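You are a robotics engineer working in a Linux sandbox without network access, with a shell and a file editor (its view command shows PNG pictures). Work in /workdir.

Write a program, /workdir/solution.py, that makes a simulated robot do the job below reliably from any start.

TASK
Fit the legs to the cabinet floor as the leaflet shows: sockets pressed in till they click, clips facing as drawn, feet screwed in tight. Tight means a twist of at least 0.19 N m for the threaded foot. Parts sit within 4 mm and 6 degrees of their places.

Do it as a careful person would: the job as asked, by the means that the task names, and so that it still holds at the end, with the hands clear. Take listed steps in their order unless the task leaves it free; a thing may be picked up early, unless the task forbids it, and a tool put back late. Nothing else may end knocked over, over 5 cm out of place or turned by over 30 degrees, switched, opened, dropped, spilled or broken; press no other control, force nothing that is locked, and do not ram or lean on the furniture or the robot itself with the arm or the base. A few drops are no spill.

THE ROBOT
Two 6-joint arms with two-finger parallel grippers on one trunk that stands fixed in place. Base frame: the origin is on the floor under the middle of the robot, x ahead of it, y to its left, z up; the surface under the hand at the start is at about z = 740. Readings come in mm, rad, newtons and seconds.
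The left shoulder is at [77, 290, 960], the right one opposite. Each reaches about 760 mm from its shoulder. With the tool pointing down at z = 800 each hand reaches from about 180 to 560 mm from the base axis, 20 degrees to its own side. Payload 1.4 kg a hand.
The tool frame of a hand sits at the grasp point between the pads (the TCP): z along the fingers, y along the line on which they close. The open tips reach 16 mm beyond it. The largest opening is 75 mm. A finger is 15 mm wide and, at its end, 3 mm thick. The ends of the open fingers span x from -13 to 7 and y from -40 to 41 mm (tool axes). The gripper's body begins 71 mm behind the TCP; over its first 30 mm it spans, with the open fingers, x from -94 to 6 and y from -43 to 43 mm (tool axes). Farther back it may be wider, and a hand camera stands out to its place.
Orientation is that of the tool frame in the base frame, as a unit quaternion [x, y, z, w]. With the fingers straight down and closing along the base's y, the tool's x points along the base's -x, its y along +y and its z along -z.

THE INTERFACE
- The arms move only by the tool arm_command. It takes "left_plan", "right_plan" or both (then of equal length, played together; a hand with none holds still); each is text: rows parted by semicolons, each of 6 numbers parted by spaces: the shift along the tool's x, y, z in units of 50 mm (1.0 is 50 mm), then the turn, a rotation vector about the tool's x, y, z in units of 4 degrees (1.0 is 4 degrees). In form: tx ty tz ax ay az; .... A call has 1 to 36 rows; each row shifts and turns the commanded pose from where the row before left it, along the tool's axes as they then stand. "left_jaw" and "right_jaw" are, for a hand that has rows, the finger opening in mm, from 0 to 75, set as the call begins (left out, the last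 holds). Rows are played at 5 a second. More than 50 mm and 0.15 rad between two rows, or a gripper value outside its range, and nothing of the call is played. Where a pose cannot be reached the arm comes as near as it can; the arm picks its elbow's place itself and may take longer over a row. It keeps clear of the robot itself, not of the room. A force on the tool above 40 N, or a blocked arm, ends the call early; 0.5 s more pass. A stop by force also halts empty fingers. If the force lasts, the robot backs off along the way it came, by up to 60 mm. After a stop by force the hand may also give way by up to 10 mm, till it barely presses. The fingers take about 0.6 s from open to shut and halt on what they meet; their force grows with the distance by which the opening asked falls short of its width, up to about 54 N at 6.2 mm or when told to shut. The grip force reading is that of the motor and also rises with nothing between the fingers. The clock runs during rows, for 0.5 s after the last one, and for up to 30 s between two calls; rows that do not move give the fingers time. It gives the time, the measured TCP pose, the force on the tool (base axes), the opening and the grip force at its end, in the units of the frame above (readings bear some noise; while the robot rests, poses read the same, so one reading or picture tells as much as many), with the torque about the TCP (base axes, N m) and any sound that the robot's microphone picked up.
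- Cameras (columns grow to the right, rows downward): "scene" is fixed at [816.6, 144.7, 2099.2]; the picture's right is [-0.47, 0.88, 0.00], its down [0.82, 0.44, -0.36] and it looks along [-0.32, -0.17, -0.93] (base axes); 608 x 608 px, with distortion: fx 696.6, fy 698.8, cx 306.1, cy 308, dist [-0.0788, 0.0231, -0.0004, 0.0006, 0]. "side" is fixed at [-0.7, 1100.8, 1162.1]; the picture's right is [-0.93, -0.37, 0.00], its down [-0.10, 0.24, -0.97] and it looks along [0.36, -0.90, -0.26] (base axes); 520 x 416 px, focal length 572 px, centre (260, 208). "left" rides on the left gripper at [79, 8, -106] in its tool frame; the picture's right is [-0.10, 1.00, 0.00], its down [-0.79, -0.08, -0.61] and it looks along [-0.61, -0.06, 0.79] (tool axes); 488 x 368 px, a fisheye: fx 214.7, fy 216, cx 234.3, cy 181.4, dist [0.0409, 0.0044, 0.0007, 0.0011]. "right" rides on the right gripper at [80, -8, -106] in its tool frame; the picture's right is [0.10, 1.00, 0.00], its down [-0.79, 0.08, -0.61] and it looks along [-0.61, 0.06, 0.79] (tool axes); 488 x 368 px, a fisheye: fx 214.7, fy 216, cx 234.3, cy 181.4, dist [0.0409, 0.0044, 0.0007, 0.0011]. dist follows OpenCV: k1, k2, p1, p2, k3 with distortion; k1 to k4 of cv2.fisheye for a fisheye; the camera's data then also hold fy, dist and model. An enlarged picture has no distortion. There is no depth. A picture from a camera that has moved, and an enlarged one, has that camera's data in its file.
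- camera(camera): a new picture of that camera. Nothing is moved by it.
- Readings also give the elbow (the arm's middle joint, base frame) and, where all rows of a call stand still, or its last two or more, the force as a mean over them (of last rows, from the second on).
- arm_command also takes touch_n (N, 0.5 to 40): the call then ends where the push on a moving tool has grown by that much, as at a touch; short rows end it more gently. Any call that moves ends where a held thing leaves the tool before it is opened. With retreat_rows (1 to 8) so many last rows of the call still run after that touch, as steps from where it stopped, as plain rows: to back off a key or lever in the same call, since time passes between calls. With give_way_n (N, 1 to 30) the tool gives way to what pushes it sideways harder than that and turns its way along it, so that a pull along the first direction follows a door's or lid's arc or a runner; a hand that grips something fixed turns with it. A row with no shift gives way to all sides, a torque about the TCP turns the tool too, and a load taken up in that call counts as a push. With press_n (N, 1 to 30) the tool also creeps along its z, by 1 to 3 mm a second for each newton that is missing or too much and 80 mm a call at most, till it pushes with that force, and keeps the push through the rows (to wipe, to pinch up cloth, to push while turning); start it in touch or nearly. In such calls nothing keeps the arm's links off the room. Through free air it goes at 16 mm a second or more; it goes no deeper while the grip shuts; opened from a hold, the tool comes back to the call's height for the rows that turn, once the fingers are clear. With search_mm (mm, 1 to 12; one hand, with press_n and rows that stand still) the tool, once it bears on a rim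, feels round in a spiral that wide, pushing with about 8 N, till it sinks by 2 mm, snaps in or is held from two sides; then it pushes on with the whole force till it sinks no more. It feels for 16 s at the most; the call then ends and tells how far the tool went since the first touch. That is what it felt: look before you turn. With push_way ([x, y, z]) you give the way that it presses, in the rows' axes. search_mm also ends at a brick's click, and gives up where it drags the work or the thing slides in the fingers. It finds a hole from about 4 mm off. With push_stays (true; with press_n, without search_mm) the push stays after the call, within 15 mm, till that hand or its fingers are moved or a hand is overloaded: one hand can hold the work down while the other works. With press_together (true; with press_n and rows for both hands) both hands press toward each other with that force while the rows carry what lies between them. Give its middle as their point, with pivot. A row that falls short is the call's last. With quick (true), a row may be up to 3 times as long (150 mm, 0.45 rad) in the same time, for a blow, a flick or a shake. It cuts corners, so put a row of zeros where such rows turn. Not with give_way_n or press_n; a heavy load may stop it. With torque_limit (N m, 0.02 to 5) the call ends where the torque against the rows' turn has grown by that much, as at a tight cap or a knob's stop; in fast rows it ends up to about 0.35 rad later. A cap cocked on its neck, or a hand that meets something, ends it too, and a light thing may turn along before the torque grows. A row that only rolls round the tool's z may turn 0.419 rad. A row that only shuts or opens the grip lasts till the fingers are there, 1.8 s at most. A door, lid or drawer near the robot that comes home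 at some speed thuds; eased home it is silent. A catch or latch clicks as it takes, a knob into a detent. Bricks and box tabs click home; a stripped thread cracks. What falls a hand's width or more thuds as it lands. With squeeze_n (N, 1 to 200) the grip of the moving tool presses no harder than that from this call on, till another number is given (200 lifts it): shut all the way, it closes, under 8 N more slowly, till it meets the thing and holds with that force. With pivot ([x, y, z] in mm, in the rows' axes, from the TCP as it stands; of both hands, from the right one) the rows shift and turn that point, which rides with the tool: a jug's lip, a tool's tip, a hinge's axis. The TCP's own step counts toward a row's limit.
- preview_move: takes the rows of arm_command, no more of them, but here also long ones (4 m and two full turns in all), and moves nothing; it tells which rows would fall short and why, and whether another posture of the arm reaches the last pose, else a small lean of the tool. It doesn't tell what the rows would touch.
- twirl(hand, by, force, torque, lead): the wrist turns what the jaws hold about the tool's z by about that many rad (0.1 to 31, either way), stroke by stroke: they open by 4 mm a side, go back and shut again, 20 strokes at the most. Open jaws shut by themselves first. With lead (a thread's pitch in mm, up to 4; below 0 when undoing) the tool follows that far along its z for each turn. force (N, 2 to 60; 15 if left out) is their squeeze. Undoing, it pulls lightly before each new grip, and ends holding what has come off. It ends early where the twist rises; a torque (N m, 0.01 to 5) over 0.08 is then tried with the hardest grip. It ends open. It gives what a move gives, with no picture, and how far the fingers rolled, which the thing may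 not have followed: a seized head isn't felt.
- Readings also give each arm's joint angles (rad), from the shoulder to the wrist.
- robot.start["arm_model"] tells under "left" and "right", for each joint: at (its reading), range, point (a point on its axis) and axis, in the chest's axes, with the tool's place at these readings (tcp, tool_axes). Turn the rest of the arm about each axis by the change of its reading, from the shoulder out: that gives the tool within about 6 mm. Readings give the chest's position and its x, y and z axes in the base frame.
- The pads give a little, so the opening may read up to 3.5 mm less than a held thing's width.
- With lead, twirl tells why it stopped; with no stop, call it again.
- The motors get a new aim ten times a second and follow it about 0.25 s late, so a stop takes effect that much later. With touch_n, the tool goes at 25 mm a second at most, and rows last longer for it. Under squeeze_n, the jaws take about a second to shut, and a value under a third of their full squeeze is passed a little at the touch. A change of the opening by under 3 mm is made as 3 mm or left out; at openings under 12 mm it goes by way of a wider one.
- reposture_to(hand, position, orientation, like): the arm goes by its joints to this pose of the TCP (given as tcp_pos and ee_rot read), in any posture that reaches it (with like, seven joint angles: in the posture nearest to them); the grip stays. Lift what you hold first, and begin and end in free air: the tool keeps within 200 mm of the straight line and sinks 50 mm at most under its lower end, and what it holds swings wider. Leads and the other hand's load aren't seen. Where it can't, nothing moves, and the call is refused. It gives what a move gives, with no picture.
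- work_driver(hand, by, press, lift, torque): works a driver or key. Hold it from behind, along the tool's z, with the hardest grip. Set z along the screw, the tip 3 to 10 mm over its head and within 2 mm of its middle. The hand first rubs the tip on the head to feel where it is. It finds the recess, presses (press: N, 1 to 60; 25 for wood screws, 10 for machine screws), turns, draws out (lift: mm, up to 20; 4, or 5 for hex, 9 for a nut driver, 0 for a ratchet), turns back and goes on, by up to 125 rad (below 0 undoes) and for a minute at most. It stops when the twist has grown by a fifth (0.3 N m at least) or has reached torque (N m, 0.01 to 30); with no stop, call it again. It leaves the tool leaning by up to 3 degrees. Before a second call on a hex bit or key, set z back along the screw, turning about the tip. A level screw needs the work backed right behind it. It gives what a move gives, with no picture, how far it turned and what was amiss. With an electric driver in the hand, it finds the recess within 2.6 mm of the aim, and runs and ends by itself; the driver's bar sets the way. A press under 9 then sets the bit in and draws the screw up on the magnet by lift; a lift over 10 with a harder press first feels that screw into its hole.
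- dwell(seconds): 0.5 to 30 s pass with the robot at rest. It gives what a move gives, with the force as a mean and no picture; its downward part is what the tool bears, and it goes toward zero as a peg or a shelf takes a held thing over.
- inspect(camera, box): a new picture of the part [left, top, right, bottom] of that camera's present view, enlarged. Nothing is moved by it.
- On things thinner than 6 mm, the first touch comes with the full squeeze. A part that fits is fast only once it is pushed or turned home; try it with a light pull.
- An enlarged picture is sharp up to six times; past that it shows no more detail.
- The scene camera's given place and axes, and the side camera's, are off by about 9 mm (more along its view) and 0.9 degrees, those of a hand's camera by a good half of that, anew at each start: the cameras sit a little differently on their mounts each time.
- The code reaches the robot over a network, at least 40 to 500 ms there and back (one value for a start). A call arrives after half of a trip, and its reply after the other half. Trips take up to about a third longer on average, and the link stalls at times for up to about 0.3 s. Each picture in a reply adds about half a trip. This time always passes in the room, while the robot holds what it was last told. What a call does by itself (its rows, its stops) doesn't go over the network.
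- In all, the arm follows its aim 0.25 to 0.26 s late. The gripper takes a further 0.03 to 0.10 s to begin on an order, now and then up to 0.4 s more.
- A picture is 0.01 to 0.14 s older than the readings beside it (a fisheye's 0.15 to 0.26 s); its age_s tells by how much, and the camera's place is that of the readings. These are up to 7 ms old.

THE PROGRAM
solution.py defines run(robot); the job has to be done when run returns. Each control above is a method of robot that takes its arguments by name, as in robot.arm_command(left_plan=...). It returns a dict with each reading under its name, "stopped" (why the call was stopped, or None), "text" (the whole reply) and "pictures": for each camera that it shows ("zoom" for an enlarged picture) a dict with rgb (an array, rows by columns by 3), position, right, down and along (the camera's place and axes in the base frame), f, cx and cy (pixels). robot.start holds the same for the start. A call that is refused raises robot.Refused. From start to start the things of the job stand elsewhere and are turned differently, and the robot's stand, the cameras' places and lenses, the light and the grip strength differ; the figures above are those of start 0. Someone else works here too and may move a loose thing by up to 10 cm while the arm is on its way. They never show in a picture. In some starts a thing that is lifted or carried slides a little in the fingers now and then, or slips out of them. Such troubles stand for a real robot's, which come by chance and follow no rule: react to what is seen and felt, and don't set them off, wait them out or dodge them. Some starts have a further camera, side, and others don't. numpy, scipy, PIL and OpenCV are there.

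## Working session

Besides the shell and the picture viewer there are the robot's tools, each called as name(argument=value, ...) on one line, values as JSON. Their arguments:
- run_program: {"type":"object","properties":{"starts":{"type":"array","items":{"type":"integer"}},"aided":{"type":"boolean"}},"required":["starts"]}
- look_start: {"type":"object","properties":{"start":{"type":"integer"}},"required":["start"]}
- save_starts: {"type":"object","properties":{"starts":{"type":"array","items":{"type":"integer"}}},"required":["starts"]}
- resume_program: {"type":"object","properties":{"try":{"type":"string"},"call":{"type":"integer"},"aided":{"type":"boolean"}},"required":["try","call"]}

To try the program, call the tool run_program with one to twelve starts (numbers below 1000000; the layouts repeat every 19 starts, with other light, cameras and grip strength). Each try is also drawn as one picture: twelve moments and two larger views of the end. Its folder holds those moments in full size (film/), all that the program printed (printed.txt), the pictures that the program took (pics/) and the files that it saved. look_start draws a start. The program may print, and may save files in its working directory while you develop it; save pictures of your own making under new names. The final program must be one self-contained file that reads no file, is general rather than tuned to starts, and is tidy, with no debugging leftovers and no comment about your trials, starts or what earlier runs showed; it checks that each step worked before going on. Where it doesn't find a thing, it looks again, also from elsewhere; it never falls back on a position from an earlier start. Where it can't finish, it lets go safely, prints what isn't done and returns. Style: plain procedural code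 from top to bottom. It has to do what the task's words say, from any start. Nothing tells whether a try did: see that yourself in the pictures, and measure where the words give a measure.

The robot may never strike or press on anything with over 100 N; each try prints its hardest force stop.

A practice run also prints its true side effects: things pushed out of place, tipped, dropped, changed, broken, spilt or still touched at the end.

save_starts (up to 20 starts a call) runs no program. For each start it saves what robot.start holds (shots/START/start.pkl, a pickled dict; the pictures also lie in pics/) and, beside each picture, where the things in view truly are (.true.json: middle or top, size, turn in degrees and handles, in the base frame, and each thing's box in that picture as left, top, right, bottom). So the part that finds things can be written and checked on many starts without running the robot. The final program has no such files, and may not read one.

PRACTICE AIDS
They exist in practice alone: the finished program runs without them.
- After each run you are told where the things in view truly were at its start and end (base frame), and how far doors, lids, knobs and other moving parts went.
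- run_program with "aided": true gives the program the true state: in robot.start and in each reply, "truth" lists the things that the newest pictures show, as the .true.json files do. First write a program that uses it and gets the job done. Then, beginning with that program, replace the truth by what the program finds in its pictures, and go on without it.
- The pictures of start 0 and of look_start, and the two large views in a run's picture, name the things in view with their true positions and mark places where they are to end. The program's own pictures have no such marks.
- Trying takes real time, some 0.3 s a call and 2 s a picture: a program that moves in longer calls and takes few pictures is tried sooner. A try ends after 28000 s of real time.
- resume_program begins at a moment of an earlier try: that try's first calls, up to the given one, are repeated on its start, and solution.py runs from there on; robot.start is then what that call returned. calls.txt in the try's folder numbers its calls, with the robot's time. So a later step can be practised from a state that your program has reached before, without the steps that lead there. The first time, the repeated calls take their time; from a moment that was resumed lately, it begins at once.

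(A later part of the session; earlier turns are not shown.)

```bash
cd /workdir && cat src/f_arm.py src/g_move.py src/h_look.py src/k_travel.py src/b_dev.py src/z_dev.py
```

```text
ROW = np.r_[[50.0] * 3, [np.radians(4)] * 3]
STIFFNESS = np.array([80.0, 80.0, 80.0, 10.0, 10.0, 10.0])
# How far friction keeps each joint behind its aim, going up and going down, and how much more for each N m that it bears.
LAG = np.array([[7.5, 6.5, 14, 10, 10, 10], [5.5, 6.5, 17, 16, 10, 9]]) / 1000
LOADED_LAG = np.array([0, 0.0018, 0, 0, 0, 0])
# What may part the true hand from its readings: the stand's place, each joint's zero, sag and play, the camera's seat.
DOUBTS = np.r_[25, 25, 4, 0.002, 0.002, 0.015, [0.04] * 6, 0, 0.002, 0.002, 0.006, 0.006, 0, [0.003] * 6, 1, 1, 1.5, [0.007] * 3]

def make_arm(robot, hand, stand):
    chain = read_chain(robot.start, hand)
    mount = np.linalg.inv(chain["tool"]) @ view_of(robot.start["pictures"][hand])["T"]
    return {"robot": robot, "hand": hand, "side": 1 if hand == "left" else -1, "chain": chain, "stand": stand,
            "given mount": mount, "mount": mount, "errors": np.zeros(len(DOUBTS)), "sights": [], "rest": np.eye(4),
            "q": chain["at"].copy(), "goal": None, "aim": None, "way": np.zeros(6), "lag": LAG.copy(),
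            "jaw": 75.0, "width": 75.0, "held": None, "grip": np.eye(4), "clicked": False, "shy": 0.0}

def order(arm, control, **settings):
    """Calls one of the robot's controls and keeps this arm's readings."""
    reply = getattr(arm["robot"], control)(**settings)
    hand, chain = arm["hand"], arm["chain"]
    q = np.array(reply[hand + "_joint angles"])[chain["used"]]
    T, J = forward(chain, q)
    miss = np.r_[reply[hand + "_tcp_pos"] - T[:3, 3], turn_of(Rot.from_quat(reply[hand + "_ee_rot"]).as_matrix() @ T[:3, :3].T)]
    weight = np.r_[[20.0] * 3, [1500.0] * 3]
    arm["q"] = q + np.linalg.lstsq(np.vstack([J * weight[:, None], 2000 * np.eye(6)]), np.r_[miss * weight, np.zeros(6)], rcond=None)[0]
    arm["width"] = reply[hand + "_gripper_width"]
    arm["clicked"] |= "snap" in reply["text"]
    arm["reply"] = reply  #DEV
    return reply

def weight_torques(chain, q):
    """About each joint, the torque of the arm's own weight, roughly, in N m."""
    T, axes, points = skeleton(chain, q)
    lumps = np.concatenate([points[..., 2:, :], moved(T, [[-35, 0, -90]])], -2)
    borne = np.array([1.2, 0.7, 0.3, 0.3, 0.7]) * (np.arange(2, 7) > np.arange(6)[:, None])
    lever = borne @ lumps - borne.sum(1)[:, None] * points
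    return 9.8e-3 * np.sum(np.cross(UP, lever) * axes, -1)

def bend(arm, q, way):
    e = arm["errors"]
    return e[6:12] + e[12:18] * weight_torques(arm["chain"], q) + e[18:24] * way

def true_pose(arm, q=None, way=None):
    """Where the tool truly is in the floor's frame, by default at the last readings."""
    q, way = (arm["q"], arm["way"]) if q is None else (q, 0 if way is None else way)
    e = arm["errors"]
    T = skeleton(arm["chain"], q + bend(arm, q, way))[0]
    return arm["stand"] @ nudge(e[:6]) @ T @ nudge(e[24:]) @ arm["rest"]

def joints_for(arm, T, way=0):
    """The joint readings at which the tool truly has the pose T."""
    e = arm["errors"]
    bent = inverse(arm["chain"], np.linalg.inv(arm["stand"] @ nudge(e[:6])) @ T @ np.linalg.inv(nudge(e[24:]) @ arm["rest"]))
    return bent - bend(arm, bent - e[6:12], way)

def learn_errors(arm):
    """Fits the arm's errors to all the poses that its camera has given."""
    q, way, seen, weight = (np.array(v) for v in zip(*arm["sights"]))
    torques = weight_torques(arm["chain"], q)
    arm["rest"] = np.eye(4)
    for _ in range(3):
        e = arm["errors"]
        T, J = forward(arm["chain"], q + bend(arm, q, way))
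        shifts = np.broadcast_to(np.eye(3), (len(q), 3, 3))
        stand = np.block([[shifts, np.cross(T[:, None, :3, 3], shifts)], [0 * shifts, shifts]])
        stand[:, :3, 3:] = np.swapaxes(np.cross(shifts, T[:, None, :3, 3]), 1, 2)
        A = np.concatenate([stand, J, J * torques[:, None], J * way[:, None]], 2)
        back = np.swapaxes(T[:, :3, :3], 1, 2)
        A = np.concatenate([np.concatenate([back @ A[:, :3], back @ A[:, 3:]], 1), np.broadcast_to(np.eye(6), J.shape)], 2)
        A = weight @ A * DOUBTS
        miss = (weight @ gap(true_pose(arm, q, way), seen)[..., None])[..., 0]
        z = e / np.maximum(DOUBTS, 1e-9)
        d = np.zeros(len(z))
        trust = np.ones(len(q))
        for _ in range(3):
            W = A * trust[:, None, None]
            d = np.linalg.solve(np.einsum("nij,nik->jk", W, A) + np.eye(len(z)), np.einsum("nij,ni->j", W, miss) - z)
            trust = 1 / (1 + np.sum((miss - A @ d) ** 2, 1) / 12)
        arm["errors"] = e + d * DOUBTS
    miss = gap(true_pose(arm, q[-1], way[-1]), seen[-1])
    W = weight[-1].T @ weight[-1] * trust[-1] ** 0.5
    arm["rest"] = nudge(np.linalg.solve(W + np.diag(1 / np.r_[[0.9] * 3, [0.003] * 3] ** 2), W @ miss))

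def as_plan(rows):
    return "; ".join(" ".join("%.6f" % v for v in row / ROW) for row in rows)

def anchor(arm):
    """Makes the commanded pose known again, where the arm stands, after a call that has left it somewhere else."""
    if arm["aim"] is None:
        chain = arm["chain"]
        q = np.clip(arm["q"], chain["range"][:, 0] + 0.01, chain["range"][:, 1] - 0.01)
        T = skeleton(chain, q)[0]
        like = np.zeros(7)
        like[chain["used"]] = q
        try:
            order(arm, "reposture_to", hand=arm["hand"], position=T[:3, 3].tolist(),
                  orientation=Rot.from_matrix(T[:3, :3]).as_quat().tolist(), like=like.tolist())
        except arm["robot"].Refused as why:
            print("The arm goes on from where it stands:", why)
            log("REFUSED", why)  #DEV
        arm["aim"] = arm["goal"] = q

def spaced(arm, Q, step):
    """Joint angles on straight ways through Q, with the tool going about `step` mm at most between two."""
    out = []
    for a, b in zip(Q, Q[1:]):
        T = skeleton(arm["chain"], np.linspace(a, b, 9))[0]
        d = gap(T[:-1], T[1:])
        length = 8 * max(np.linalg.norm(d[:, :3], axis=1).max(), 310 * np.linalg.norm(d[:, 3:], axis=1).max())
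        out.extend(np.linspace(a, b, int(length / step) + 2)[1:])
    return np.array(out)

def play(arm, Q, step=36, wait=0, jaw=None, push=(0, 0, 0), twist=(0, 0, 0), **settings):
    """Moves through the joint angles Q, leading each joint by its friction and by its share of a push and a twist."""
    anchor(arm)
    chain, hand = arm["chain"], arm["hand"]
    path = spaced(arm, [arm["goal"], *Q], step)
    aims, way = [], arm["way"]
    for a, b, torques in zip([arm["goal"], *path], path, weight_torques(chain, path)):
        way = np.where(np.abs(b - a) > 0.0008, np.sign(b - a), way)
        aims.append(b + way * (np.where(way > 0, *arm["lag"]) + LOADED_LAG * np.abs(torques)))
    load = np.r_[np.asarray(push) @ arm["stand"][:3, :3] / 1000, np.asarray(twist) @ arm["stand"][:3, :3]]
    aims = np.array(aims) + load @ forward(chain, path)[1] / STIFFNESS
    aims = np.clip(aims, chain["range"][:, 0] + 0.004, chain["range"][:, 1] - 0.004)
    aims = np.vstack([arm["aim"], spaced(arm, [arm["aim"], *aims], 44), np.repeat(aims[-1:], wait, 0)])
    poses = skeleton(chain, aims)[0]
    rows = gap(poses[:-1], poses[1:])
    if jaw is not None:
        arm["jaw"] = settings[hand + "_jaw"] = float(jaw)
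    for first in range(0, len(rows), 36):
        reply = order(arm, "arm_command", **{hand + "_plan": as_plan(rows[first:first + 36])}, **settings)
        if reply["stopped"] or "out of reach" in reply["text"]:
            arm["aim"] = None
            if "robot's body" in reply["text"]:
                arm["shy"], arm["way"] = arm["shy"] + 4, 0 * way
            log("STOP", reply["stopped"], notes(reply))  #DEV
            return reply
    arm["goal"], arm["aim"], arm["way"] = path[-1], aims[-1], way
    return reply

def stay(arm, rows=1, jaw=None, **settings):
    """Holds the commanded pose, while the fingers or a push do their work."""
    if jaw is not None:
        arm["jaw"] = settings[arm["hand"] + "_jaw"] = float(jaw)
    return order(arm, "arm_command", **{arm["hand"] + "_plan": as_plan(np.zeros((rows, 6)))}, **settings)

def line(arm, B):
    """Joint angles that take the tool straight to the pose B from where it is meant to be."""
    anchor(arm)
    A = true_pose(arm, arm["goal"], arm["way"])
    onward = joints_for(arm, B, arm["way"]) - arm["goal"]
    d = gap(A, B)
    t = np.linspace(0, 1, int(max(np.linalg.norm(d[:3]) / 15, np.linalg.norm(d[3:]) / 0.08)) + 2)[1:, None]
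    return joints_for(arm, A @ nudge(t * d), np.where(np.abs(onward) > 0.004, np.sign(onward), arm["way"]))

def settle(arm, T, then=-UP, point=(0, 0, 0), within=1.0, tries=4, run_up=10):
    """Brings the tool to T with every joint coming the way that it goes on in; gives how far `point` is off sideways."""
    q = joints_for(arm, T)
    onward = joints_for(arm, frame(p=run_up * then) @ T) - q
    way = np.where(np.abs(onward) > 1e-4 * run_up, np.sign(onward), np.where(arm["way"] < 0, -1, 1))
    q = joints_for(arm, T, way)
    back = q - way * np.maximum(np.abs(onward), 0.004 + 8e-4 * run_up)
    for _ in range(tries):
        play(arm, [back, back, *np.linspace(back, q, 4)[1:]], wait=4)
        short = (q - arm["q"]) * way
        if np.abs(short).max() > 0.016:
            arm["aim"] = None
        else:
            arm["lag"][(way < 0).astype(int), np.arange(6)] += 0.5 * np.clip(short, -0.008, 0.008)
            arm["lag"] = np.clip(arm["lag"], LAG - 0.006, LAG + 0.009)
        off = moved(true_pose(arm), point) - moved(T, point)
        off = np.linalg.norm(off - then * (off @ then))
        log("  settle %.1f" % off, (short * 1e3).round())  #DEV
        if not within < off < 15:
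            break
    return off

def take(arm, box=None):
    """A picture of the hand's camera, or an enlarged part of it, placed in the floor's frame by the arm's errors."""
    robot, hand = arm["robot"], arm["hand"]
    if box is None:
        view = view_of(robot.camera(camera=hand)["pictures"][hand])
    else:
        view = view_of(robot.inspect(camera=hand, box=[int(v) for v in box])["pictures"]["zoom"])
    arm["q"] = inverse(arm["chain"], view["T"] @ np.linalg.inv(arm["given mount"]))
    view["T"] = true_pose(arm) @ arm["mount"]
    keep(view)  #DEV
    return view

def look(arm, parts):
    """Takes a picture, finds the hand's true pose from it and learns the arm's errors. Gives the picture."""
    view = take(arm)
    first = len(arm["sights"]) < 1
    if arm["held"]:
        arm["held"]["T"] = true_pose(arm) @ arm["grip"]
    hand = paint(view, jaw_pieces(arm["width"]) + PALM, true_pose(arm), 4)
    shelf = lambda grow: paint(view, [SHELF], arm["stand"] @ nudge(arm["errors"][:6]), grow)
    view["hidden"] = hand | shelf(8) | paint(view, hulls(parts), grow=4)
    holes, about = open_holes(parts), np.linalg.inv(arm["mount"])
    if len(arm["sights"]) < 3:
        matched, seen, H = locate(view, holes, np.r_[[25 if first else 10] * 3, [0.07] * 3], 0.2 if first else 0.08, about)
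    else:
        matched, seen, H = locate(view, holes, np.r_[[4] * 3, [0.015] * 3], 0, about)
    before = true_pose(arm)  #DEV
    if matched > max(40, 0.45 * seen):
        spread = np.linalg.inv(H + np.diag(np.r_[[1e-4] * 3, [10] * 3])) + np.diag(np.r_[[0.6] * 3, [0.002] * 3] ** 2)
        arm["sights"].append((arm["q"], arm["way"], view["T"] @ about, np.linalg.cholesky(np.linalg.inv(spread)).T))
        learn_errors(arm)
    log("  look %d/%d" % (matched, seen), show(gap(before, view["T"] @ about)), show(gap(before, true_pose(arm))))  #DEV
    view["T"] = true_pose(arm) @ arm["mount"]
    view["hidden"] = hand | shelf(5)
    if arm["held"]:
        arm["held"]["T"] = true_pose(arm) @ arm["grip"]
    return view

def close_up(arm, view, points):
    """An enlarged picture of the part of a view that shows these points."""
    uv = project(view, points)
    at, half = (uv.min(0) + uv.max(0)) / 2, max(np.ptp(uv, axis=0).max() / 2 + 8, 41)
    size = np.array(view["rgb"].shape[1::-1])
    half = min(half, size.min() / 2 - 1)
    at = np.clip(at, half, size - half)
    zoom = take(arm, [*(at - half), *(at + half)])
    zoom["hidden"] = paint(zoom, jaw_pieces(arm["width"]) + PALM, true_pose(arm), int(zoom["f"][0] / 100))
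    return zoom

def seat_camera(arm):
    """Finds where the camera truly sits on the hand, from the fingertips against the white floor."""
    view = take(arm, (154, 101, 314, 261))
    view["T"] = arm["given mount"]
    def tips(eye):
        P, way, layer = outline(finger_pieces(arm["width"]), eye, DARK, 0.4)
        return P[P[:, 2] > -8], way[P[:, 2] > -8], layer[P[:, 2] > -8]
    fits = [fit_edges([view], tips, nudge, np.r_[5, 5, 5, [0.002] * 3], (25, 16, 10, 6, 3, 2), [x, y, 0, 0, 0, 0])
            for x in (-5, 0, 5) for y in (-5, 0, 5)]
    x, matched, seen, _ = max(fits, key=lambda fit: fit[1])
    log("  seat", show(x), matched, seen)  #DEV
    if matched < 0.6 * seen or not seen:
        return False
    mount = np.linalg.inv(nudge(x)) @ arm["given mount"]
    arm["sights"] = [(q, way, T @ arm["mount"] @ np.linalg.inv(mount), weight) for q, way, T, weight in arm["sights"]]
    arm["mount"] = mount
    if arm["sights"]:
        learn_errors(arm)
    return True

PARKED = np.array([-1.38, 0.25, 1.4, 1.4, 1.57, 0.0])

def check(ok, trouble):
    if not ok:
        raise RuntimeError(trouble)

def go(arm, Q, **settings):
    """Plays a move, and checks that it ran to its end and that what the hand held is still in it."""
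    reply = play(arm, Q, **settings)
    if arm["held"] and arm["width"] < arm["held width"] - 5:
        arm["held"]["held"], arm["held"] = False, None
        check(False, "a part slipped out of the fingers")
    check(arm["aim"] is not None, "a move was stopped")
    return reply

def straight(arm, T, **settings):
    """Goes straight to the pose T. Gives how far the tool stays above it."""
    Q = line(arm, T)
    check(leeway(arm["chain"], Q).min() > -0.02, "a pose is out of reach")
    go(arm, Q, **settings)
    return true_pose(arm)[2, 3] - T[2, 3]

def travel(arm, parts, q, wait=2, jaw=None):
    if jaw is not None and jaw < arm["width"] - 3:
        anchor(arm)
        stay(arm, 3, jaw, squeeze_n=20)
    path = find_path(arm, q, carried(arm, jaw), obstacles(arm, parts))
    check(path is not None, "there is no clear way for the arm")
    go(arm, path, wait=wait, jaw=jaw)

def within_reach(arm, T):
    """Joint angles for the pose T, or for that pose tipped outward or drawn in as little as it takes."""
    inward = unit((moved(arm["stand"], arm["chain"]["point"][0]) - T[:3, 3]) * [1, 1, 0])
    tries = sorted((tip + back / 120, tip, back) for tip in np.arange(0, 0.9, 0.07) for back in (0, 30, 60, 100, 150))
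    Q = joints_for(arm, np.array([frame(turn(tip * np.cross(UP, inward)) @ T[:3, :3], T[:3, 3] + back * inward) for _, tip, back in tries]))
    return Q[np.minimum(leeway(arm["chain"], Q), 0.1).argmax()]

def park(arms, parts, busy=None):
    for arm in arms:
        if arm is not busy and np.abs(arm["q"] - PARKED).max() > 0.2:
            travel(arm, parts, PARKED, 2)
            arm["aim"] = None

def relieve(arm):
    """Takes the push off the tool."""
    anchor(arm)
    play(arm, [arm["goal"]], wait=1)

def let_go(arm, rise):
    """Opens the fingers where they stand and draws the hand straight up."""
    relieve(arm)
    if arm["held"]:
        arm["held"].update(T=arm["held"].get("goal", true_pose(arm) @ arm["grip"]), held=False)
    arm["held"] = None
    stay(arm, 3, opening_for(arm["width"]))
    straight(arm, raised(true_pose(arm), rise), step=20, wait=2)
import pickle, time, os  #DEV
np.set_printoptions(suppress=True, precision=2, linewidth=200)  #DEV
KEPT, DEV = [], {"robot": None, "log": None, "centre": None}  #DEV
def keep(view):  #DEV
    view["n"] = getattr(DEV["robot"], "n", 0)  #DEV
    KEPT.append(view)  #DEV
def log(*a):  #DEV
    r = DEV["robot"]  #DEV
    print(*(["#%d t%.0f c%.0f" % (r.n, r.clock, time.process_time())] if r else []), *a, file=DEV["log"], flush=True)  #DEV
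def show(x): return "(%.1f %.1f %.1f | %.1f %.1f %.1f)" % (*x[:3], *np.degrees(x[3:]))  #DEV
def notes(r): return [l for l in r["text"].split("\n") if not l.startswith(("left_", "right_", "clock", "chest")) and "joints allow" not in l and not l.startswith(("stops so", "stopped in"))]  #DEV
def rep(arm, tag=""):  #DEV
    r, h = arm["reply"], arm["hand"]  #DEV
    log(tag, h[0], true_pose(arm)[:3, 3].round(1), "F", r.get(h + "_mean force", r[h + "_wrist_force"]), "Q", r[h + "_torque"], "w", r[h + "_gripper_width"], (r["stopped"] or "")[28:110], notes(r) or "")  #DEV
def versus(part, tag="", fresh=False):  #DEV
    r = DEV["robot"]  #DEV
    if not r or not r.truth: return  #DEV
    if fresh: r.camera(camera="scene")  #DEV
    kind, T = part["kind"], part["T"]  #DEV
    mid = moved(T, [13 * (kind == "clip"), 0, HEIGHT[kind] / 2])  #DEV
    ts = [t for t in r.truth if kind in t["name"]]  #DEV
    if not ts: return log("   truth", tag, kind, "not seen")  #DEV
    t = min(ts, key=lambda t: np.linalg.norm(np.array(t["centre"]) - DEV["centre"] - mid))  #DEV
    yaw = np.degrees(np.arctan2(T[1, 0], T[0, 0])) + 90  #DEV
    log("   truth", tag, kind, np.array(t["centre"]) - DEV["centre"], "est-truth", (mid - t["centre"] + DEV["centre"]).round(1), "tilt %s/%.1f" % (t["tilt"], np.degrees(np.arccos(min(1, T[2, 2])))), "yaw %s" % t["yaw"] + ("/%.1f" % ((yaw + 180) % 360 - 180) if kind == "clip" else ""), t["foot_top_z"])  #DEV
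def leg_state(hole, tag=""):  #DEV
    r = DEV["robot"]  #DEV
    if not r or not r.truth: return  #DEV
    r.camera(camera="scene")  #DEV
    near = [t for t in r.truth if np.hypot(*(np.array(t["centre"]) - DEV["centre"])[:2] - hole) < 30]  #DEV
    axis = next((np.array(t["centre"][:2]) for t in near if "socket" in t["name"]), DEV["centre"][:2] + hole)  #DEV
    log("   LEG", tag, " ".join("%s(%d %d z%d t%d y%d)" % (t["name"].split()[-1][0], *(t["centre"][:2] - axis), t["foot_top_z"][0], t["tilt"], t["yaw"]) for t in sorted(near, key=lambda t: t["centre"][2]) if "socket" not in t["name"]))  #DEV

OFF={0:(100,0),1:(0,0),2:(50,-50),3:(0,0),4:(50,150),5:(50,-50),6:(100,0),7:(150,50),8:(0,0),9:(100,50),10:(50,0),11:(100,150),12:(150,50),13:(150,0),14:(0,0),15:(0,50),16:(150,150),17:(50,50),18:(0,100)}
class Spy:
    def __init__(s,r): s.r=r;s.start=r.start;s.n=0;s.truth=r.start.get('truth');s.Refused=r.Refused;s.clock=r.start['clock']
    def __getattr__(s,k):
        def f(**a):
            if s.clock>DEV.get('tmax',2500)+200: raise KeyboardInterrupt
            s.n+=1;o=getattr(s.r,k)(**a);s.clock=o.get('clock',s.clock)
            if o.get('truth'): s.truth=o['truth']
            if 'heard' in o['text'] and 'snap' not in o['text']: log('HEARD',[l for l in o['text'].split('\n') if 'heard' in l])
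            return o
        return f
def flush_views():
    for v in KEPT:
        w={k:x for k,x in v.items() if k not in('layers','tints','rgb')}
        w['png']=cv2.imencode('.png',v['rgb'])[1]
        if 'hidden' in w: w['hidden']=cv2.imencode('.png',w['hidden'])[1]
        os.makedirs('views',exist_ok=True);pickle.dump(w,open('views/%d.pkl'%v['n'],'wb'))
    KEPT.clear()
def checkpoint(arms,parts,done):
    n=DEV['robot'].n;flush_views();log('CHECKPOINT',n,'done',done)
    pickle.dump(([{k:v for k,v in a.items() if k!='robot' and k!='reply'} for a in arms],parts,done,n),open('ck%d.pkl'%n,'wb'));pickle.dump({'bench':WORLD['bench'],'scene':dict(WORLD['scene'],layers=None,hidden=None)},open('w%d.pkl'%n,'wb'))
    if done>=DEV.get('until',99) or DEV['robot'].clock>DEV.get('tmax',2500) or os.path.exists('/workdir/STOP') or os.path.exists('STOP'): raise KeyboardInterrupt
def restore(robot):
    arms,parts,done,robot.n=pickle.load(open(DEV['resume'],'rb'))
    for a in arms:
        a['robot']=robot;a.setdefault('shy',0)
        if DEV.get('call',robot.n)!=robot.n: a['aim']=None;a['q']=np.array(robot.start[a['hand']+'_joint angles'])[a['chain']['used']]
    robot.n=DEV.get('call',robot.n)
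    w=DEV['resume'].replace('/ck','/w')
    for p in parts:
        if p.get('hole'): p.setdefault('goal',p['T'])
    if os.path.exists(w): WORLD.update(pickle.load(open(w,'rb')))
    else:
        stands=[a['stand'] for a in arms];park(arms,parts);place_scene(arms)
        for a,s in zip(arms,stands): a['stand']=s
    return arms,parts
real_run=run
if os.path.exists('/workdir/exp.py'): exec(open('/workdir/exp.py').read())
def run(robot):
    import json,traceback
    start=int(os.getcwd().split('start')[-1].split('_')[0].split('/')[0]) if 'start' in os.getcwd() else None
    if os.path.exists('/workdir/dev.json'): DEV.update(json.load(open('/workdir/dev.json')))
    if robot.start['clock']<1: DEV['resume']=None
    if start is None: start=DEV['start']
    DEV.update(robot=Spy(robot),log=open('log.txt','w'),centre=np.array([335+OFF[start%19][0],-105+OFF[start%19][1],0.]))
    try: work(*restore(DEV['robot'])) if DEV.get('resume') else real_run(DEV['robot'])
    except KeyboardInterrupt: print('stopped early')
    except Exception: log(traceback.format_exc());print(traceback.format_exc()[-400:])
    finally: flush_views();log('END')
```

```bash
cd /workdir && cat src/m_handle.py src/n_screw.py src/y_run.py
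```

```text
SEAT = {"socket": 759.0, "tube": 774.0, "clip": 800.0, "foot": 861.0}
MOUTH = {"socket": FLOOR_Z, "tube": 800.0, "clip": 879.0, "foot": 879.0}
SQUEEZE = {"socket": 200, "tube": 200, "clip": 25, "foot": 200}

def refit(views, parts, part):
    """Measures a loose part anew. Gives the shift from its old pose to the new one."""
    doubt = [4, 4, 0.7, 0, 0, 0.15] if part.get("rest") else [4, 4, 2, 0.08, 0.08, 0.15]
    if part["kind"] != "clip" and abs(part["T"][2, 2]) > 0.99:
        doubt[5] = 0
    T, share = fit_part(hiding(views, but(parts, part)), part["kind"], part["T"], doubt, (9, 6, 4, 3, 2, 2))
    log("  refit", show(gap(part["T"], T)), "%.2f" % share)  #DEV
    check(share > 0.2, "a %s isn't seen where it was" % part["kind"])
    shift, part["T"] = T @ np.linalg.inv(part["T"]), T
    versus(part, "refit")  #DEV
    return shift

def fetch(arm, parts, part, tool, grip):
    """Picks a part up by this grip."""
    kind, width = part["kind"], GRIPS[part["kind"]][grip][1]
    part["failures"] = part.get("failures", 0) + 1
    travel(arm, parts, within_reach(arm, raised(tool, max(915 - tool[2, 3], 80))), 2, opening_for(width))
    views = [look(arm, parts)]
    check_places(views[0], parts)
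    tool = refit(views, parts, part) @ tool
    travel(arm, parts, joints_for(arm, raised(tool, 55)), 3)
    views.append(look(arm, parts))
    check_places(views[1], parts)
    tool = refit(views[-1 if part.get("rest") else 0:], parts, part) @ tool
    settle(arm, raised(tool, min(moved(part["T"], np.vstack(SHAPES[kind]))[:, 2].max() - tool[2, 3] + 24, 45)), within=1.5)
    above = straight(arm, tool, step=8, wait=3)
    rep(arm, "down %.1f" % above)  #DEV
    if 1.5 < above < 5:
        above = straight(arm, raised(tool, -above / 2), step=4, wait=2) - above / 2
    check(above < 5, "the fingers met something beside a %s" % kind)
    stay(arm, 1, 0, squeeze_n=SQUEEZE[kind])
    stay(arm, 2)
    rep(arm, "shut")  #DEV
    check(-4.5 < arm["width"] - width < 2.5, "a %s isn't rightly between the fingers" % kind)
    arm["grip"] = np.linalg.inv(true_pose(arm)) @ part["T"]
    arm["grip"][1, 3] = np.linalg.inv(GRIPS[kind][grip][0])[1, 3]
    arm["held"], arm["held width"], part["held"] = part, arm["width"], True
    straight(arm, raised(true_pose(arm), 55), step=12)
    part["failures"] -= 1

def sharpened(zoom):
    """Search widths that suit an enlarged picture, for a fit that is already near."""
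    return np.maximum(np.array([4, 2.5, 1.6, 1.1, 1.1]) * zoom["f"][0] / 215, 2)

def fit_held(arm, parts, view):
    """Measures how the part lies in the fingers. Gives whether it is seen there."""
    part, tool, grip = arm["held"], true_pose(arm), arm["grip"]
    kind, others = part["kind"], but(parts, part)
    views, edges = hiding([view], others), part_edges(kind, 1.0)
    doubt = [2.5, 0.6, 2.5, 0.012, 0.07, 0.012, 0.15 if kind == "clip" else 1e-4]
    place = lambda x: tool @ nudge(x[:6]) @ grip @ frame(turn(x[6] * UP))
    starts = [(0, 0, 0, 0)] + [(0, 0, 0, 0.25), (0, 0, 0, -0.25)] * (kind == "clip") + [
        (0, 6, 0, 0), (0, 0, 0.2, 0), (0, 0, -0.2, 0), (6, 0, 0, 0), (-6, 0, 0, 0), (0, 12, 0, 0), (0, 5, 0.4, 0), (0, 5, -0.4, 0)]
    fits = []
    for along, out, tip, spin in starts:
        fits.append(fit_edges(views, edges, place, doubt, (10, 7, 5, 3, 2, 2), [along, 0, out, 0, tip, 0, spin], 0.5))
        if fits[-1][1] > 0.75 * fits[-1][2]:
            break
    x, matched, seen, _ = max(fits, key=lambda fit: fit[1] / (fit[2] + 20))
    log("  held", show(x[:6]), "%.1f" % np.degrees(x[6]), matched, seen, len(fits))  #DEV
    zoom = close_up(arm, view, moved(place(x), np.vstack(SHAPES[kind])))
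    x, matched, seen, _ = fit_edges(hiding([zoom], others), edges, place, doubt, sharpened(zoom), x, 0.7)
    log("  zoom", show(x[:6]), "%.1f" % np.degrees(x[6]), matched, seen, "swell %.1f" % DEV["swell"])  #DEV
    if matched > 0.4 * seen + 10:
        arm["grip"], part["T"] = np.linalg.inv(tool) @ place(x), place(x)
    versus(part, "held")  #DEV
    return matched > 0.4 * seen + 10

def fit_lean(views, parts, tube):
    """Measures how a tube leans in its socket."""
    pivot = frame(p=[*tube["hole"], SEAT["tube"] + 8])
    place = lambda x: pivot @ nudge(np.r_[x[:2], 0, x[2:], 0]) @ frame(p=-8 * UP)
    start = np.r_[0, 0, turn_of(tube["T"][:3, :3])[:2]] if tube["T"][2, 2] < 1 else None
    x, matched, seen, _ = fit_edges(hiding(views, but(parts, tube)), part_edges("tube"), place, [0.6, 0.6, 0.04, 0.04], (8, 5, 3, 2, 2), start, 0.4)
    log("  lean", show(np.r_[x[:2], 0, x[2:], 0]), matched, seen, "top", moved(place(x), [0, 0, 105])[:2] - tube["hole"])  #DEV
    if matched > 0.4 * seen + 10:
        tube["T"] = place(x)
    versus(tube, "lean")  #DEV

def hand_for(arm, parts, goal, rise, ignored=()):
    """The cost and the hand's pose of the best way to hold the part at the goal, as it lies in the fingers now."""
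    grips = [(np.linalg.inv(arm["grip"]), arm["held width"], 0)]
    cost, tools = options(arm, arm["held"]["kind"], goal, obstacles(arm, parts, ignored), rise, grips)
    return cost[0], tools[0]

def show_held(arm, parts, tool):
    """Holds the part near this pose with nothing but the white floor behind it, and measures it there.

    Gives the picture, or None if the part isn't seen in the fingers from two places.
    """
    held = arm["held"]
    shifts = np.array([(x, y, z) for x in range(-120, 151, 15) for y in range(-180, 181, 15) for z in (0, 25, 50)], float)
    poses = frame(p=shifts) @ tool
    eye, corners = moved(poses, arm["mount"][:3, 3]), moved(poses @ arm["grip"], np.vstack(BULK[held["kind"]]))
    sight = unit(corners.mean(1) - eye)
    behind = eye + sight * ((FLOOR_Z - eye[:, 2]) / np.minimum(sight[:, 2], -0.1))[:, None]
    others = np.vstack([moved(p["T"], PART_SKIN[p["kind"]][::6]) for p in but(parts, held)] + [UP])
    spread = (unit(corners - eye[:, None]) @ sight[..., None]).min(1)
    crowd = ((unit(others - eye[:, None]) @ sight[..., None])[..., 0] > spread - 0.01).sum(1)
    cost = np.maximum(np.abs(behind[:, :2]) - [70, 85], 0).sum(1) + 0.3 * np.linalg.norm(shifts, axis=1) + 6 * np.minimum(crowd, 25)
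    Q = joints_for(arm, poses)
    cost[leeway(arm["chain"], Q) < 0.06] = np.inf
    for _ in range(2):
        best = np.argsort(cost)[:min(200, np.isfinite(cost).sum())]
        check(len(best), "a pose is out of reach")
        i = best[np.minimum(room_for(arm, Q[best], carried(arm), obstacles(arm, parts)), 12).argmax()]
        travel(arm, parts, Q[i], 3)
        view = look(arm, parts)
        if fit_held(arm, parts, view):
            return view
        cost += 100 * (np.linalg.norm(shifts - shifts[i], axis=1) < 50)
    return None

def bear_down(arm, T):
    """Pushes straight down toward T, harder step by step, to just under the arm's force stop."""
    push = 16
    for _ in range(5):
        reply = play(arm, line(arm, T), step=8, wait=2, push=-push * UP)
        rep(arm, "push %.0f" % push)  #DEV
        force = reply[arm["hand"] + "_wrist_force"][2]
        if arm["aim"] is None or force > (28 if arm["clicked"] else 34):
            break
        push += min(36 - force, 12)
    relieve(arm)

def press_socket(arm, parts, seated, hole):
    """Sets the socket on its hole and, if it is seen to stand in the mouth, presses it home. Gives whether it clicked."""
    arm["clicked"] = False
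    above = straight(arm, raised(seated, 5), step=4, wait=2)
    rep(arm, "touch %.1f" % (above + 5))  #DEV
    look(arm, parts)
    versus(arm["held"], "touch", True)  #DEV
    if np.linalg.norm(arm["held"]["T"][:2, 3] - hole) < 1.8:
        bear_down(arm, raised(seated, 2))
        rep(arm, "eased")  #DEV
    return arm["clicked"]

def slide_on(arm, entered, seated):
    """Lowers a part that fits loosely, first a little way and then to its seat. Gives whether it got there."""
    above = straight(arm, entered, step=5, wait=2)
    rep(arm, "enter %.1f" % above)  #DEV
    if above > 6:
        return False
    above = straight(arm, raised(seated, -3), step=8, wait=2)
    rep(arm, "seat %.1f" % (above - 3))  #DEV
    if above > 4.5:
        above = straight(arm, raised(seated, -3), step=8, wait=3, push=-8 * UP)
        rep(arm, "seat %.1f" % (above - 3))  #DEV
    return above < 6

def rise_over(kind, goal):
    return MOUTH[kind] - goal[2, 3] + 14

def put_in(arms, arm, parts, goal, step):
    """Fits the held part at its place. Gives whether that worked; if not, the part is still held."""
    part, hole = arm["held"], step[1]
    kind, rise = part["kind"], rise_over(part["kind"], goal)
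    leg = [p for p in parts if p.get("hole") == hole]
    tube = next((p for p in leg if p["kind"] == "tube"), None)
    for aside in ((0, 0), (0, 0), (1.5, 0), (-1.5, 0), (0, 1.5), (0, -1.5)):
        cost, seated = hand_for(arm, parts, goal, rise, leg)
        if not np.isfinite(cost):
            return False
        upright = seated @ arm["grip"]
        views = [show_held(arm, parts, raised(seated, rise + 12))]
        if views[0] is None or not np.isfinite(hand_for(arm, parts, goal, rise, leg)[0]):
            return False
        seated = frame(p=seated[:3, :2] @ aside * [1, 1, 0]) @ upright @ np.linalg.inv(arm["grip"])
        tip = arm["grip"][:3, 3]
        for settled in range(5):
            if tube:
                fit_lean(views[-1:] if kind == "clip" else views, parts, tube)
            lean = moved(tube["T"], HEIGHT["tube"] * UP)[:2] - hole if tube else np.zeros(2)
            mouth = frame(p=[*lean, rise - 14]) @ seated
            if not settled:
                travel(arm, parts, joints_for(arm, raised(mouth, 16)), 0)
            elif np.linalg.norm((moved(true_pose(arm), tip) - moved(mouth, tip))[:2]) < 0.6 + 0.2 * settled:
                break
            settle(arm, raised(mouth, 5), point=tip, within=0.8 if settled else 1.2)
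            views[1:] = [look(arm, parts)]
            versus(part, "hover")  #DEV
        if press_socket(arm, parts, seated, hole) if kind == "socket" else slide_on(arm, raised(mouth, -12), seated):
            versus(dict(part, T=true_pose(arm) @ arm["grip"]), "seated", True)  #DEV
            part.update(step=step, hole=hole, goal=goal)
            let_go(arm, max(rise, 40))
            return True
        relieve(arm)
        straight(arm, raised(mouth, 16), step=10)
        follow_floor(arms, parts)
    return False

def set_down(arm, parts, station):
    """Lets go of the held part in the station's first pose, and measures where it has come to rest, near the second."""
    part = arm["held"]
    cost, tool = hand_for(arm, parts, station[0], 45)
    check(np.isfinite(cost), "a %s can't be set down" % part["kind"])
    level = tool @ arm["grip"]
    show_held(arm, parts, raised(tool, 45))
    tool = level @ np.linalg.inv(arm["grip"])
    travel(arm, parts, joints_for(arm, raised(tool, 25)), 2)
    look(arm, parts)
    settle(arm, raised(tool, 12), within=3)
    straight(arm, raised(tool, -2), step=4, wait=2)
    rep(arm, "set down")  #DEV
    let_go(arm, 45)
    part.update(T=station[1] @ np.linalg.inv(station[0]) @ level, rest=True)
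    go(arm, [within_reach(arm, raised(true_pose(arm), 50))], wait=2)
    refit([look(arm, parts)], parts, part)

GRIP_Z = 888.0
RUN_DOWN = 1150.0

def leaning(hole, way, by):
    """The move that leans a leg by so many degrees this way, about its root."""
    root = frame(p=[*hole, SEAT["tube"] + 11])
    return root @ frame(turn(np.radians(by) * np.cross(UP, way))) @ np.linalg.inv(root)

def plan_strokes(arms, parts, hole, most=16):
    """The arm, and the hand's poses in at most so many steps of 10 degrees, for the best clockwise stroke on a foot."""
    best = (-np.inf, None, None)
    headings = np.arange(180, -181, -10)
    for arm in arms:
        solids = obstacles(arm, parts, [p for p in parts if p.get("hole") == hole and p["kind"] in ("tube", "foot")])
        for pitch in range(0, 46, 5):
            poses = pointing([*hole, GRIP_Z], headings, pitch)
            Q = joints_for(arm, raised(poses[:, None], np.array([-6, 40])))
            ok = (leeway(arm["chain"], Q).min(1) > 0.12) & (room_for(arm, Q[:, 0], hand_skin(75), solids) > 7)
            first = 0
            for i in range(len(ok)):
                if not ok[i]:
                    first = i + 1
                elif i > first and np.abs(Q[i, 0] - Q[i - 1, 0]).max() > 0.6:
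                    first = i
                first = max(first, i - most)
                if i - first < 4:
                    continue
                merit = i - first - pitch / 4 - 0.2 * abs(Q[(first + i) // 2, 0, 5]) + (arm["side"] * hole[1] > 0) * 3
                if merit > best[0]:
                    best = (merit, arm, poses[first:i + 1])
    check(best[1], "no hand can turn a foot")
    return best[1:]

def twist_on(arm, reply):
    """The twist that the fingers bear about their own length."""
    return -float(np.array(reply[arm["hand"] + "_torque"]) @ skeleton(arm["chain"], arm["q"])[0][:3, 2])

def grip_foot(arm):
    stay(arm, 1, 0, squeeze_n=200)
    check(abs(arm["width"] - 55) < 4, "a foot isn't rightly between the fingers")

def hardest_push(arm, Q):
    """The push straight down, in N, at which the soft joints have given so far that the arm would soon count as blocked."""
    give = np.sum(forward(arm["chain"], Q)[1][:, 2] ** 2 / STIFFNESS, 1).max() / 1000
    return min(36, 112 / give)

def tighten(arm, parts, hole):
    """Twists a seated foot tight. Its tube would spin along, so it is pressed down and leant against its socket's wall."""
    poses = plan_strokes([arm], parts, hole, 4)[1]
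    push = hardest_push(arm, joints_for(arm, poses))
    openings = [-p["goal"][:3, 0] for p in parts if p.get("hole") == hole and p["kind"] == "clip"]
    way = unit(sum(openings) if openings else np.r_[moved(arm["stand"], arm["chain"]["point"][0])[:2] - hole, 0])
    lean, twists = 5.0, []
    for _ in range(9):
        straight(arm, poses[0], step=44, wait=2)
        grip_foot(arm)
        Q = joints_for(arm, leaning(hole, way, lean) @ poses)
        play(arm, Q[:1], step=10, push=-push * UP)
        rep(arm, "lean")  #DEV
        if arm["aim"] is not None:
            twists.append(twist_on(arm, play(arm, Q[1:], step=25, push=-push * UP)))
            rep(arm, " tight %.1f %.0f %.2f" % (lean, push, twists[-1]))  #DEV
            leg_state(hole, "twisted")  #DEV
        if arm["aim"] is None:
            push *= 0.9
        else:
            lean += 0.8 * (twists[-1] < 0.38)
            go(arm, [joints_for(arm, poses[-1])], step=15, push=-0.6 * push * UP)
        relieve(arm)
        stay(arm, 1, 75)
        if len(twists) > 1 and min(twists[-2:]) > 0.35 or lean > 8.5:
            break
    check(max(twists, default=0) > 0.24, "a foot isn't felt to be tight")

def come_to_foot(arms, arm, parts, pose):
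    park(arms, parts, arm)
    travel(arm, parts, joints_for(arm, raised(pose, 40)), 3, 75)
    look(arm, parts)
    settle(arm, raised(pose, 34), within=2)
    check(straight(arm, pose, step=10, wait=2) < 6, "the fingers met something beside a foot")

def screw(arms, parts, foot):
    """Runs a foot down in strokes and tightens it."""
    hole = foot["hole"]
    arm, poses = plan_strokes(arms, parts, hole)
    log("strokes", hole, arm["hand"], len(poses), "pitch %.0f" % np.degrees(np.arccos(min(1, -poses[0][2, 2]))))  #DEV
    come_to_foot(arms, arm, parts, poses[0])
    Q = joints_for(arm, poses)
    at, push = 0, min(18, 0.85 * hardest_push(arm, Q))
    while foot.setdefault("turned", 0) < RUN_DOWN:
        go(arm, Q[at::-1], step=44, wait=1)
        grip_foot(arm)
        reply = play(arm, Q[[0, *range(min(len(Q), int((RUN_DOWN - foot["turned"]) / 10) + 2))]], step=44, wait=1, push=-push * UP)
        push *= 0.85 if arm["aim"] is None else 1
        check(push > 8, "a foot can't be turned")
        at = np.abs(Q - (arm["q"] if arm["aim"] is None else arm["goal"])).max(1).argmin()
        foot["turned"] += 10 * at
        rep(arm, "turn %.2f" % twist_on(arm, reply))  #DEV
        leg_state(hole, "turn")  #DEV
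        relieve(arm)
        stay(arm, 1, 75)
    half = len(Q) // 2
    go(arm, Q[np.linspace(at, half, abs(at - half) + 1).astype(int)], step=44)
    tighten(arm, parts, hole)
    straight(arm, raised(true_pose(arm), 40), step=20, wait=2)
    foot["T"] = raised(foot["T"], -13)
    foot["tight"] = True
    leg_state(hole, "tight")  #DEV

# The leaflet's steps: each part's hole, its underside's height over its kind's seat, and the way that a clip's plate faces.
JOB = ([(kind, hole, 0, 0) for kind in ("socket", "tube") for hole in HOLES]
       + [("clip", HOLES[0], 0, 90), ("clip", HOLES[2], 0, 90), ("clip", HOLES[2], HEIGHT["clip"], 180), ("clip", HOLES[3], 0, 180)]
       + [("foot", hole, 0, 0) for hole in HOLES])

def set_aside(arm, parts):
    """Puts down whatever the hand holds, on a free place of the floor."""
    kind = arm["held"]["kind"]
    pairs = stations(kind, but(parts, arm["held"]), sum(LETTINGS[kind], []))
    check(len(pairs), "there is no room to set a %s down" % kind)
    set_down(arm, parts, min(pairs, key=lambda pair: hand_for(arm, parts, pair[0], 45)[0] + 20 * (pair[0, 2, 2] < 0.99)))

def free_hands(arms, parts):
    """Puts down or lets go of what the hands hold, and parks the arms."""
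    for arm in arms:
        if np.abs(arm["q"] - PARKED).max() > 0.2:
            relieve(arm)
            if arm["held"] and arm["held"].get("hole"):
                let_go(arm, 40)
            elif arm["held"]:
                go(arm, [within_reach(arm, raised(true_pose(arm), 30))], step=12)
                set_aside(arm, parts)
            elif true_pose(arm)[2, 3] < 925:
                stay(arm, 3, max(arm["jaw"], min(arm["width"] + 11, 75)))
                go(arm, [within_reach(arm, drawn_back(true_pose(arm), 35))], step=12)
    park(arms, parts)

def do_step(arms, parts, step):
    """Makes the next move toward one step of the job. Gives whether the step is done."""
    kind, hole, height, heading = step
    goal = frame(turn(np.radians(heading) * UP), [*hole, SEAT[kind] + height])
    loose = [p for p in parts if p["kind"] == kind and not p.get("hole")]
    check(loose, "no loose %s is found" % kind)
    move = plan_move(arms, parts, loose, goal, rise_over(kind, goal), [p for p in parts if p.get("hole") == hole])
    check(move, "no hand can get at a %s" % kind)
    arm, part, tool, grip, station = move
    log("MOVE", step, arm["hand"], middle(part).round(), "pitch %.0f" % np.degrees(np.arccos(min(1, -tool[2, 2]))), "w", GRIPS[kind][grip][1], "" if station is None else station[0][:3, 2:].T.round(2).tolist())  #DEV
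    park(arms, parts, arm)
    fetch(arm, parts, part, tool, grip)
    if station is not None:
        set_down(arm, parts, station)
    elif put_in(arms, arm, parts, goal, step):
        look(arm, parts)
        versus(part, "DONE")  #DEV
    else:
        log("FAILED to put in")  #DEV
        set_aside(arm, parts)
    return "step" in part

def open_steps(parts):
    return [step for step in JOB if not any(p.get("step") == step for p in parts)]

def loose_feet(parts):
    return [p for p in parts if p["kind"] == "foot" and p.get("hole") and not p.get("tight")]

def stray_clips(parts):
    return [p for p in parts if p["kind"] == "clip" and p.get("hole") and not p.get("set")]

def left_to_do(parts):
    leg = lambda hole: "the %s %s leg" % ("far" if hole[0] > 0 else "near", "left" if hole[1] > 0 else "right")
    return (["fitting a %s to %s" % (kind, leg(hole)) for kind, hole, _, _ in open_steps(parts)]
            + ["tightening the foot of " + leg(p["hole"]) for p in loose_feet(parts)]
            + ["setting a clip straight on " + leg(p["hole"]) for p in stray_clips(parts)])

def work(arms, parts):
    """Goes through the job. After a setback it frees the hands and looks for the loose parts anew."""
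    setbacks, moves, upset = 0, 0, not parts
    while left_to_do(parts) and setbacks < 8 and moves < 12:
        try:
            if upset:
                free_hands(arms, parts)
                if WORLD["scene"] is None:
                    place_scene(arms)
                if open_steps(parts):
                    survey(arms, parts)
                upset = False
            checkpoint(arms, parts, 16 - len(open_steps(parts)) + sum("tight" in p or "set" in p for p in parts))  #DEV
            moves += 1
            follow_floor(arms, parts)
            if open_steps(parts):
                if not do_step(arms, parts, open_steps(parts)[0]):
                    continue
            elif loose_feet(parts):
                screw(arms, parts, loose_feet(parts)[0])
            else:
                set_clips(arms, parts, min(stray_clips(parts), key=lambda p: p.get("rounds", 0))["hole"])
            setbacks = moves = arms[0]["shy"] = arms[1]["shy"] = 0
        except (RuntimeError, ValueError, arms[0]["robot"].Refused) as trouble:
            print("Setback:", trouble)
            log("SETBACK", trouble, "" if isinstance(trouble, RuntimeError) else __import__("traceback").format_exc())  #DEV
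            upset, setbacks = True, setbacks + 1

def run(robot):
    arms, parts = [make_arm(robot, hand, np.eye(4)) for hand in ("left", "right")], []
    for arm in arms:
        play(arm, [PARKED], jaw=75)
    work(arms, parts)
    for _ in range(3):
        try:
            free_hands(arms, parts)
            break
        except (RuntimeError, ValueError, robot.Refused) as trouble:
            print("Setback:", trouble)
    print("Not done: %s." % ", ".join(left_to_do(parts)) if left_to_do(parts) else "Done.")
    for hole in HOLES: leg_state(hole, "end")  #DEV
```

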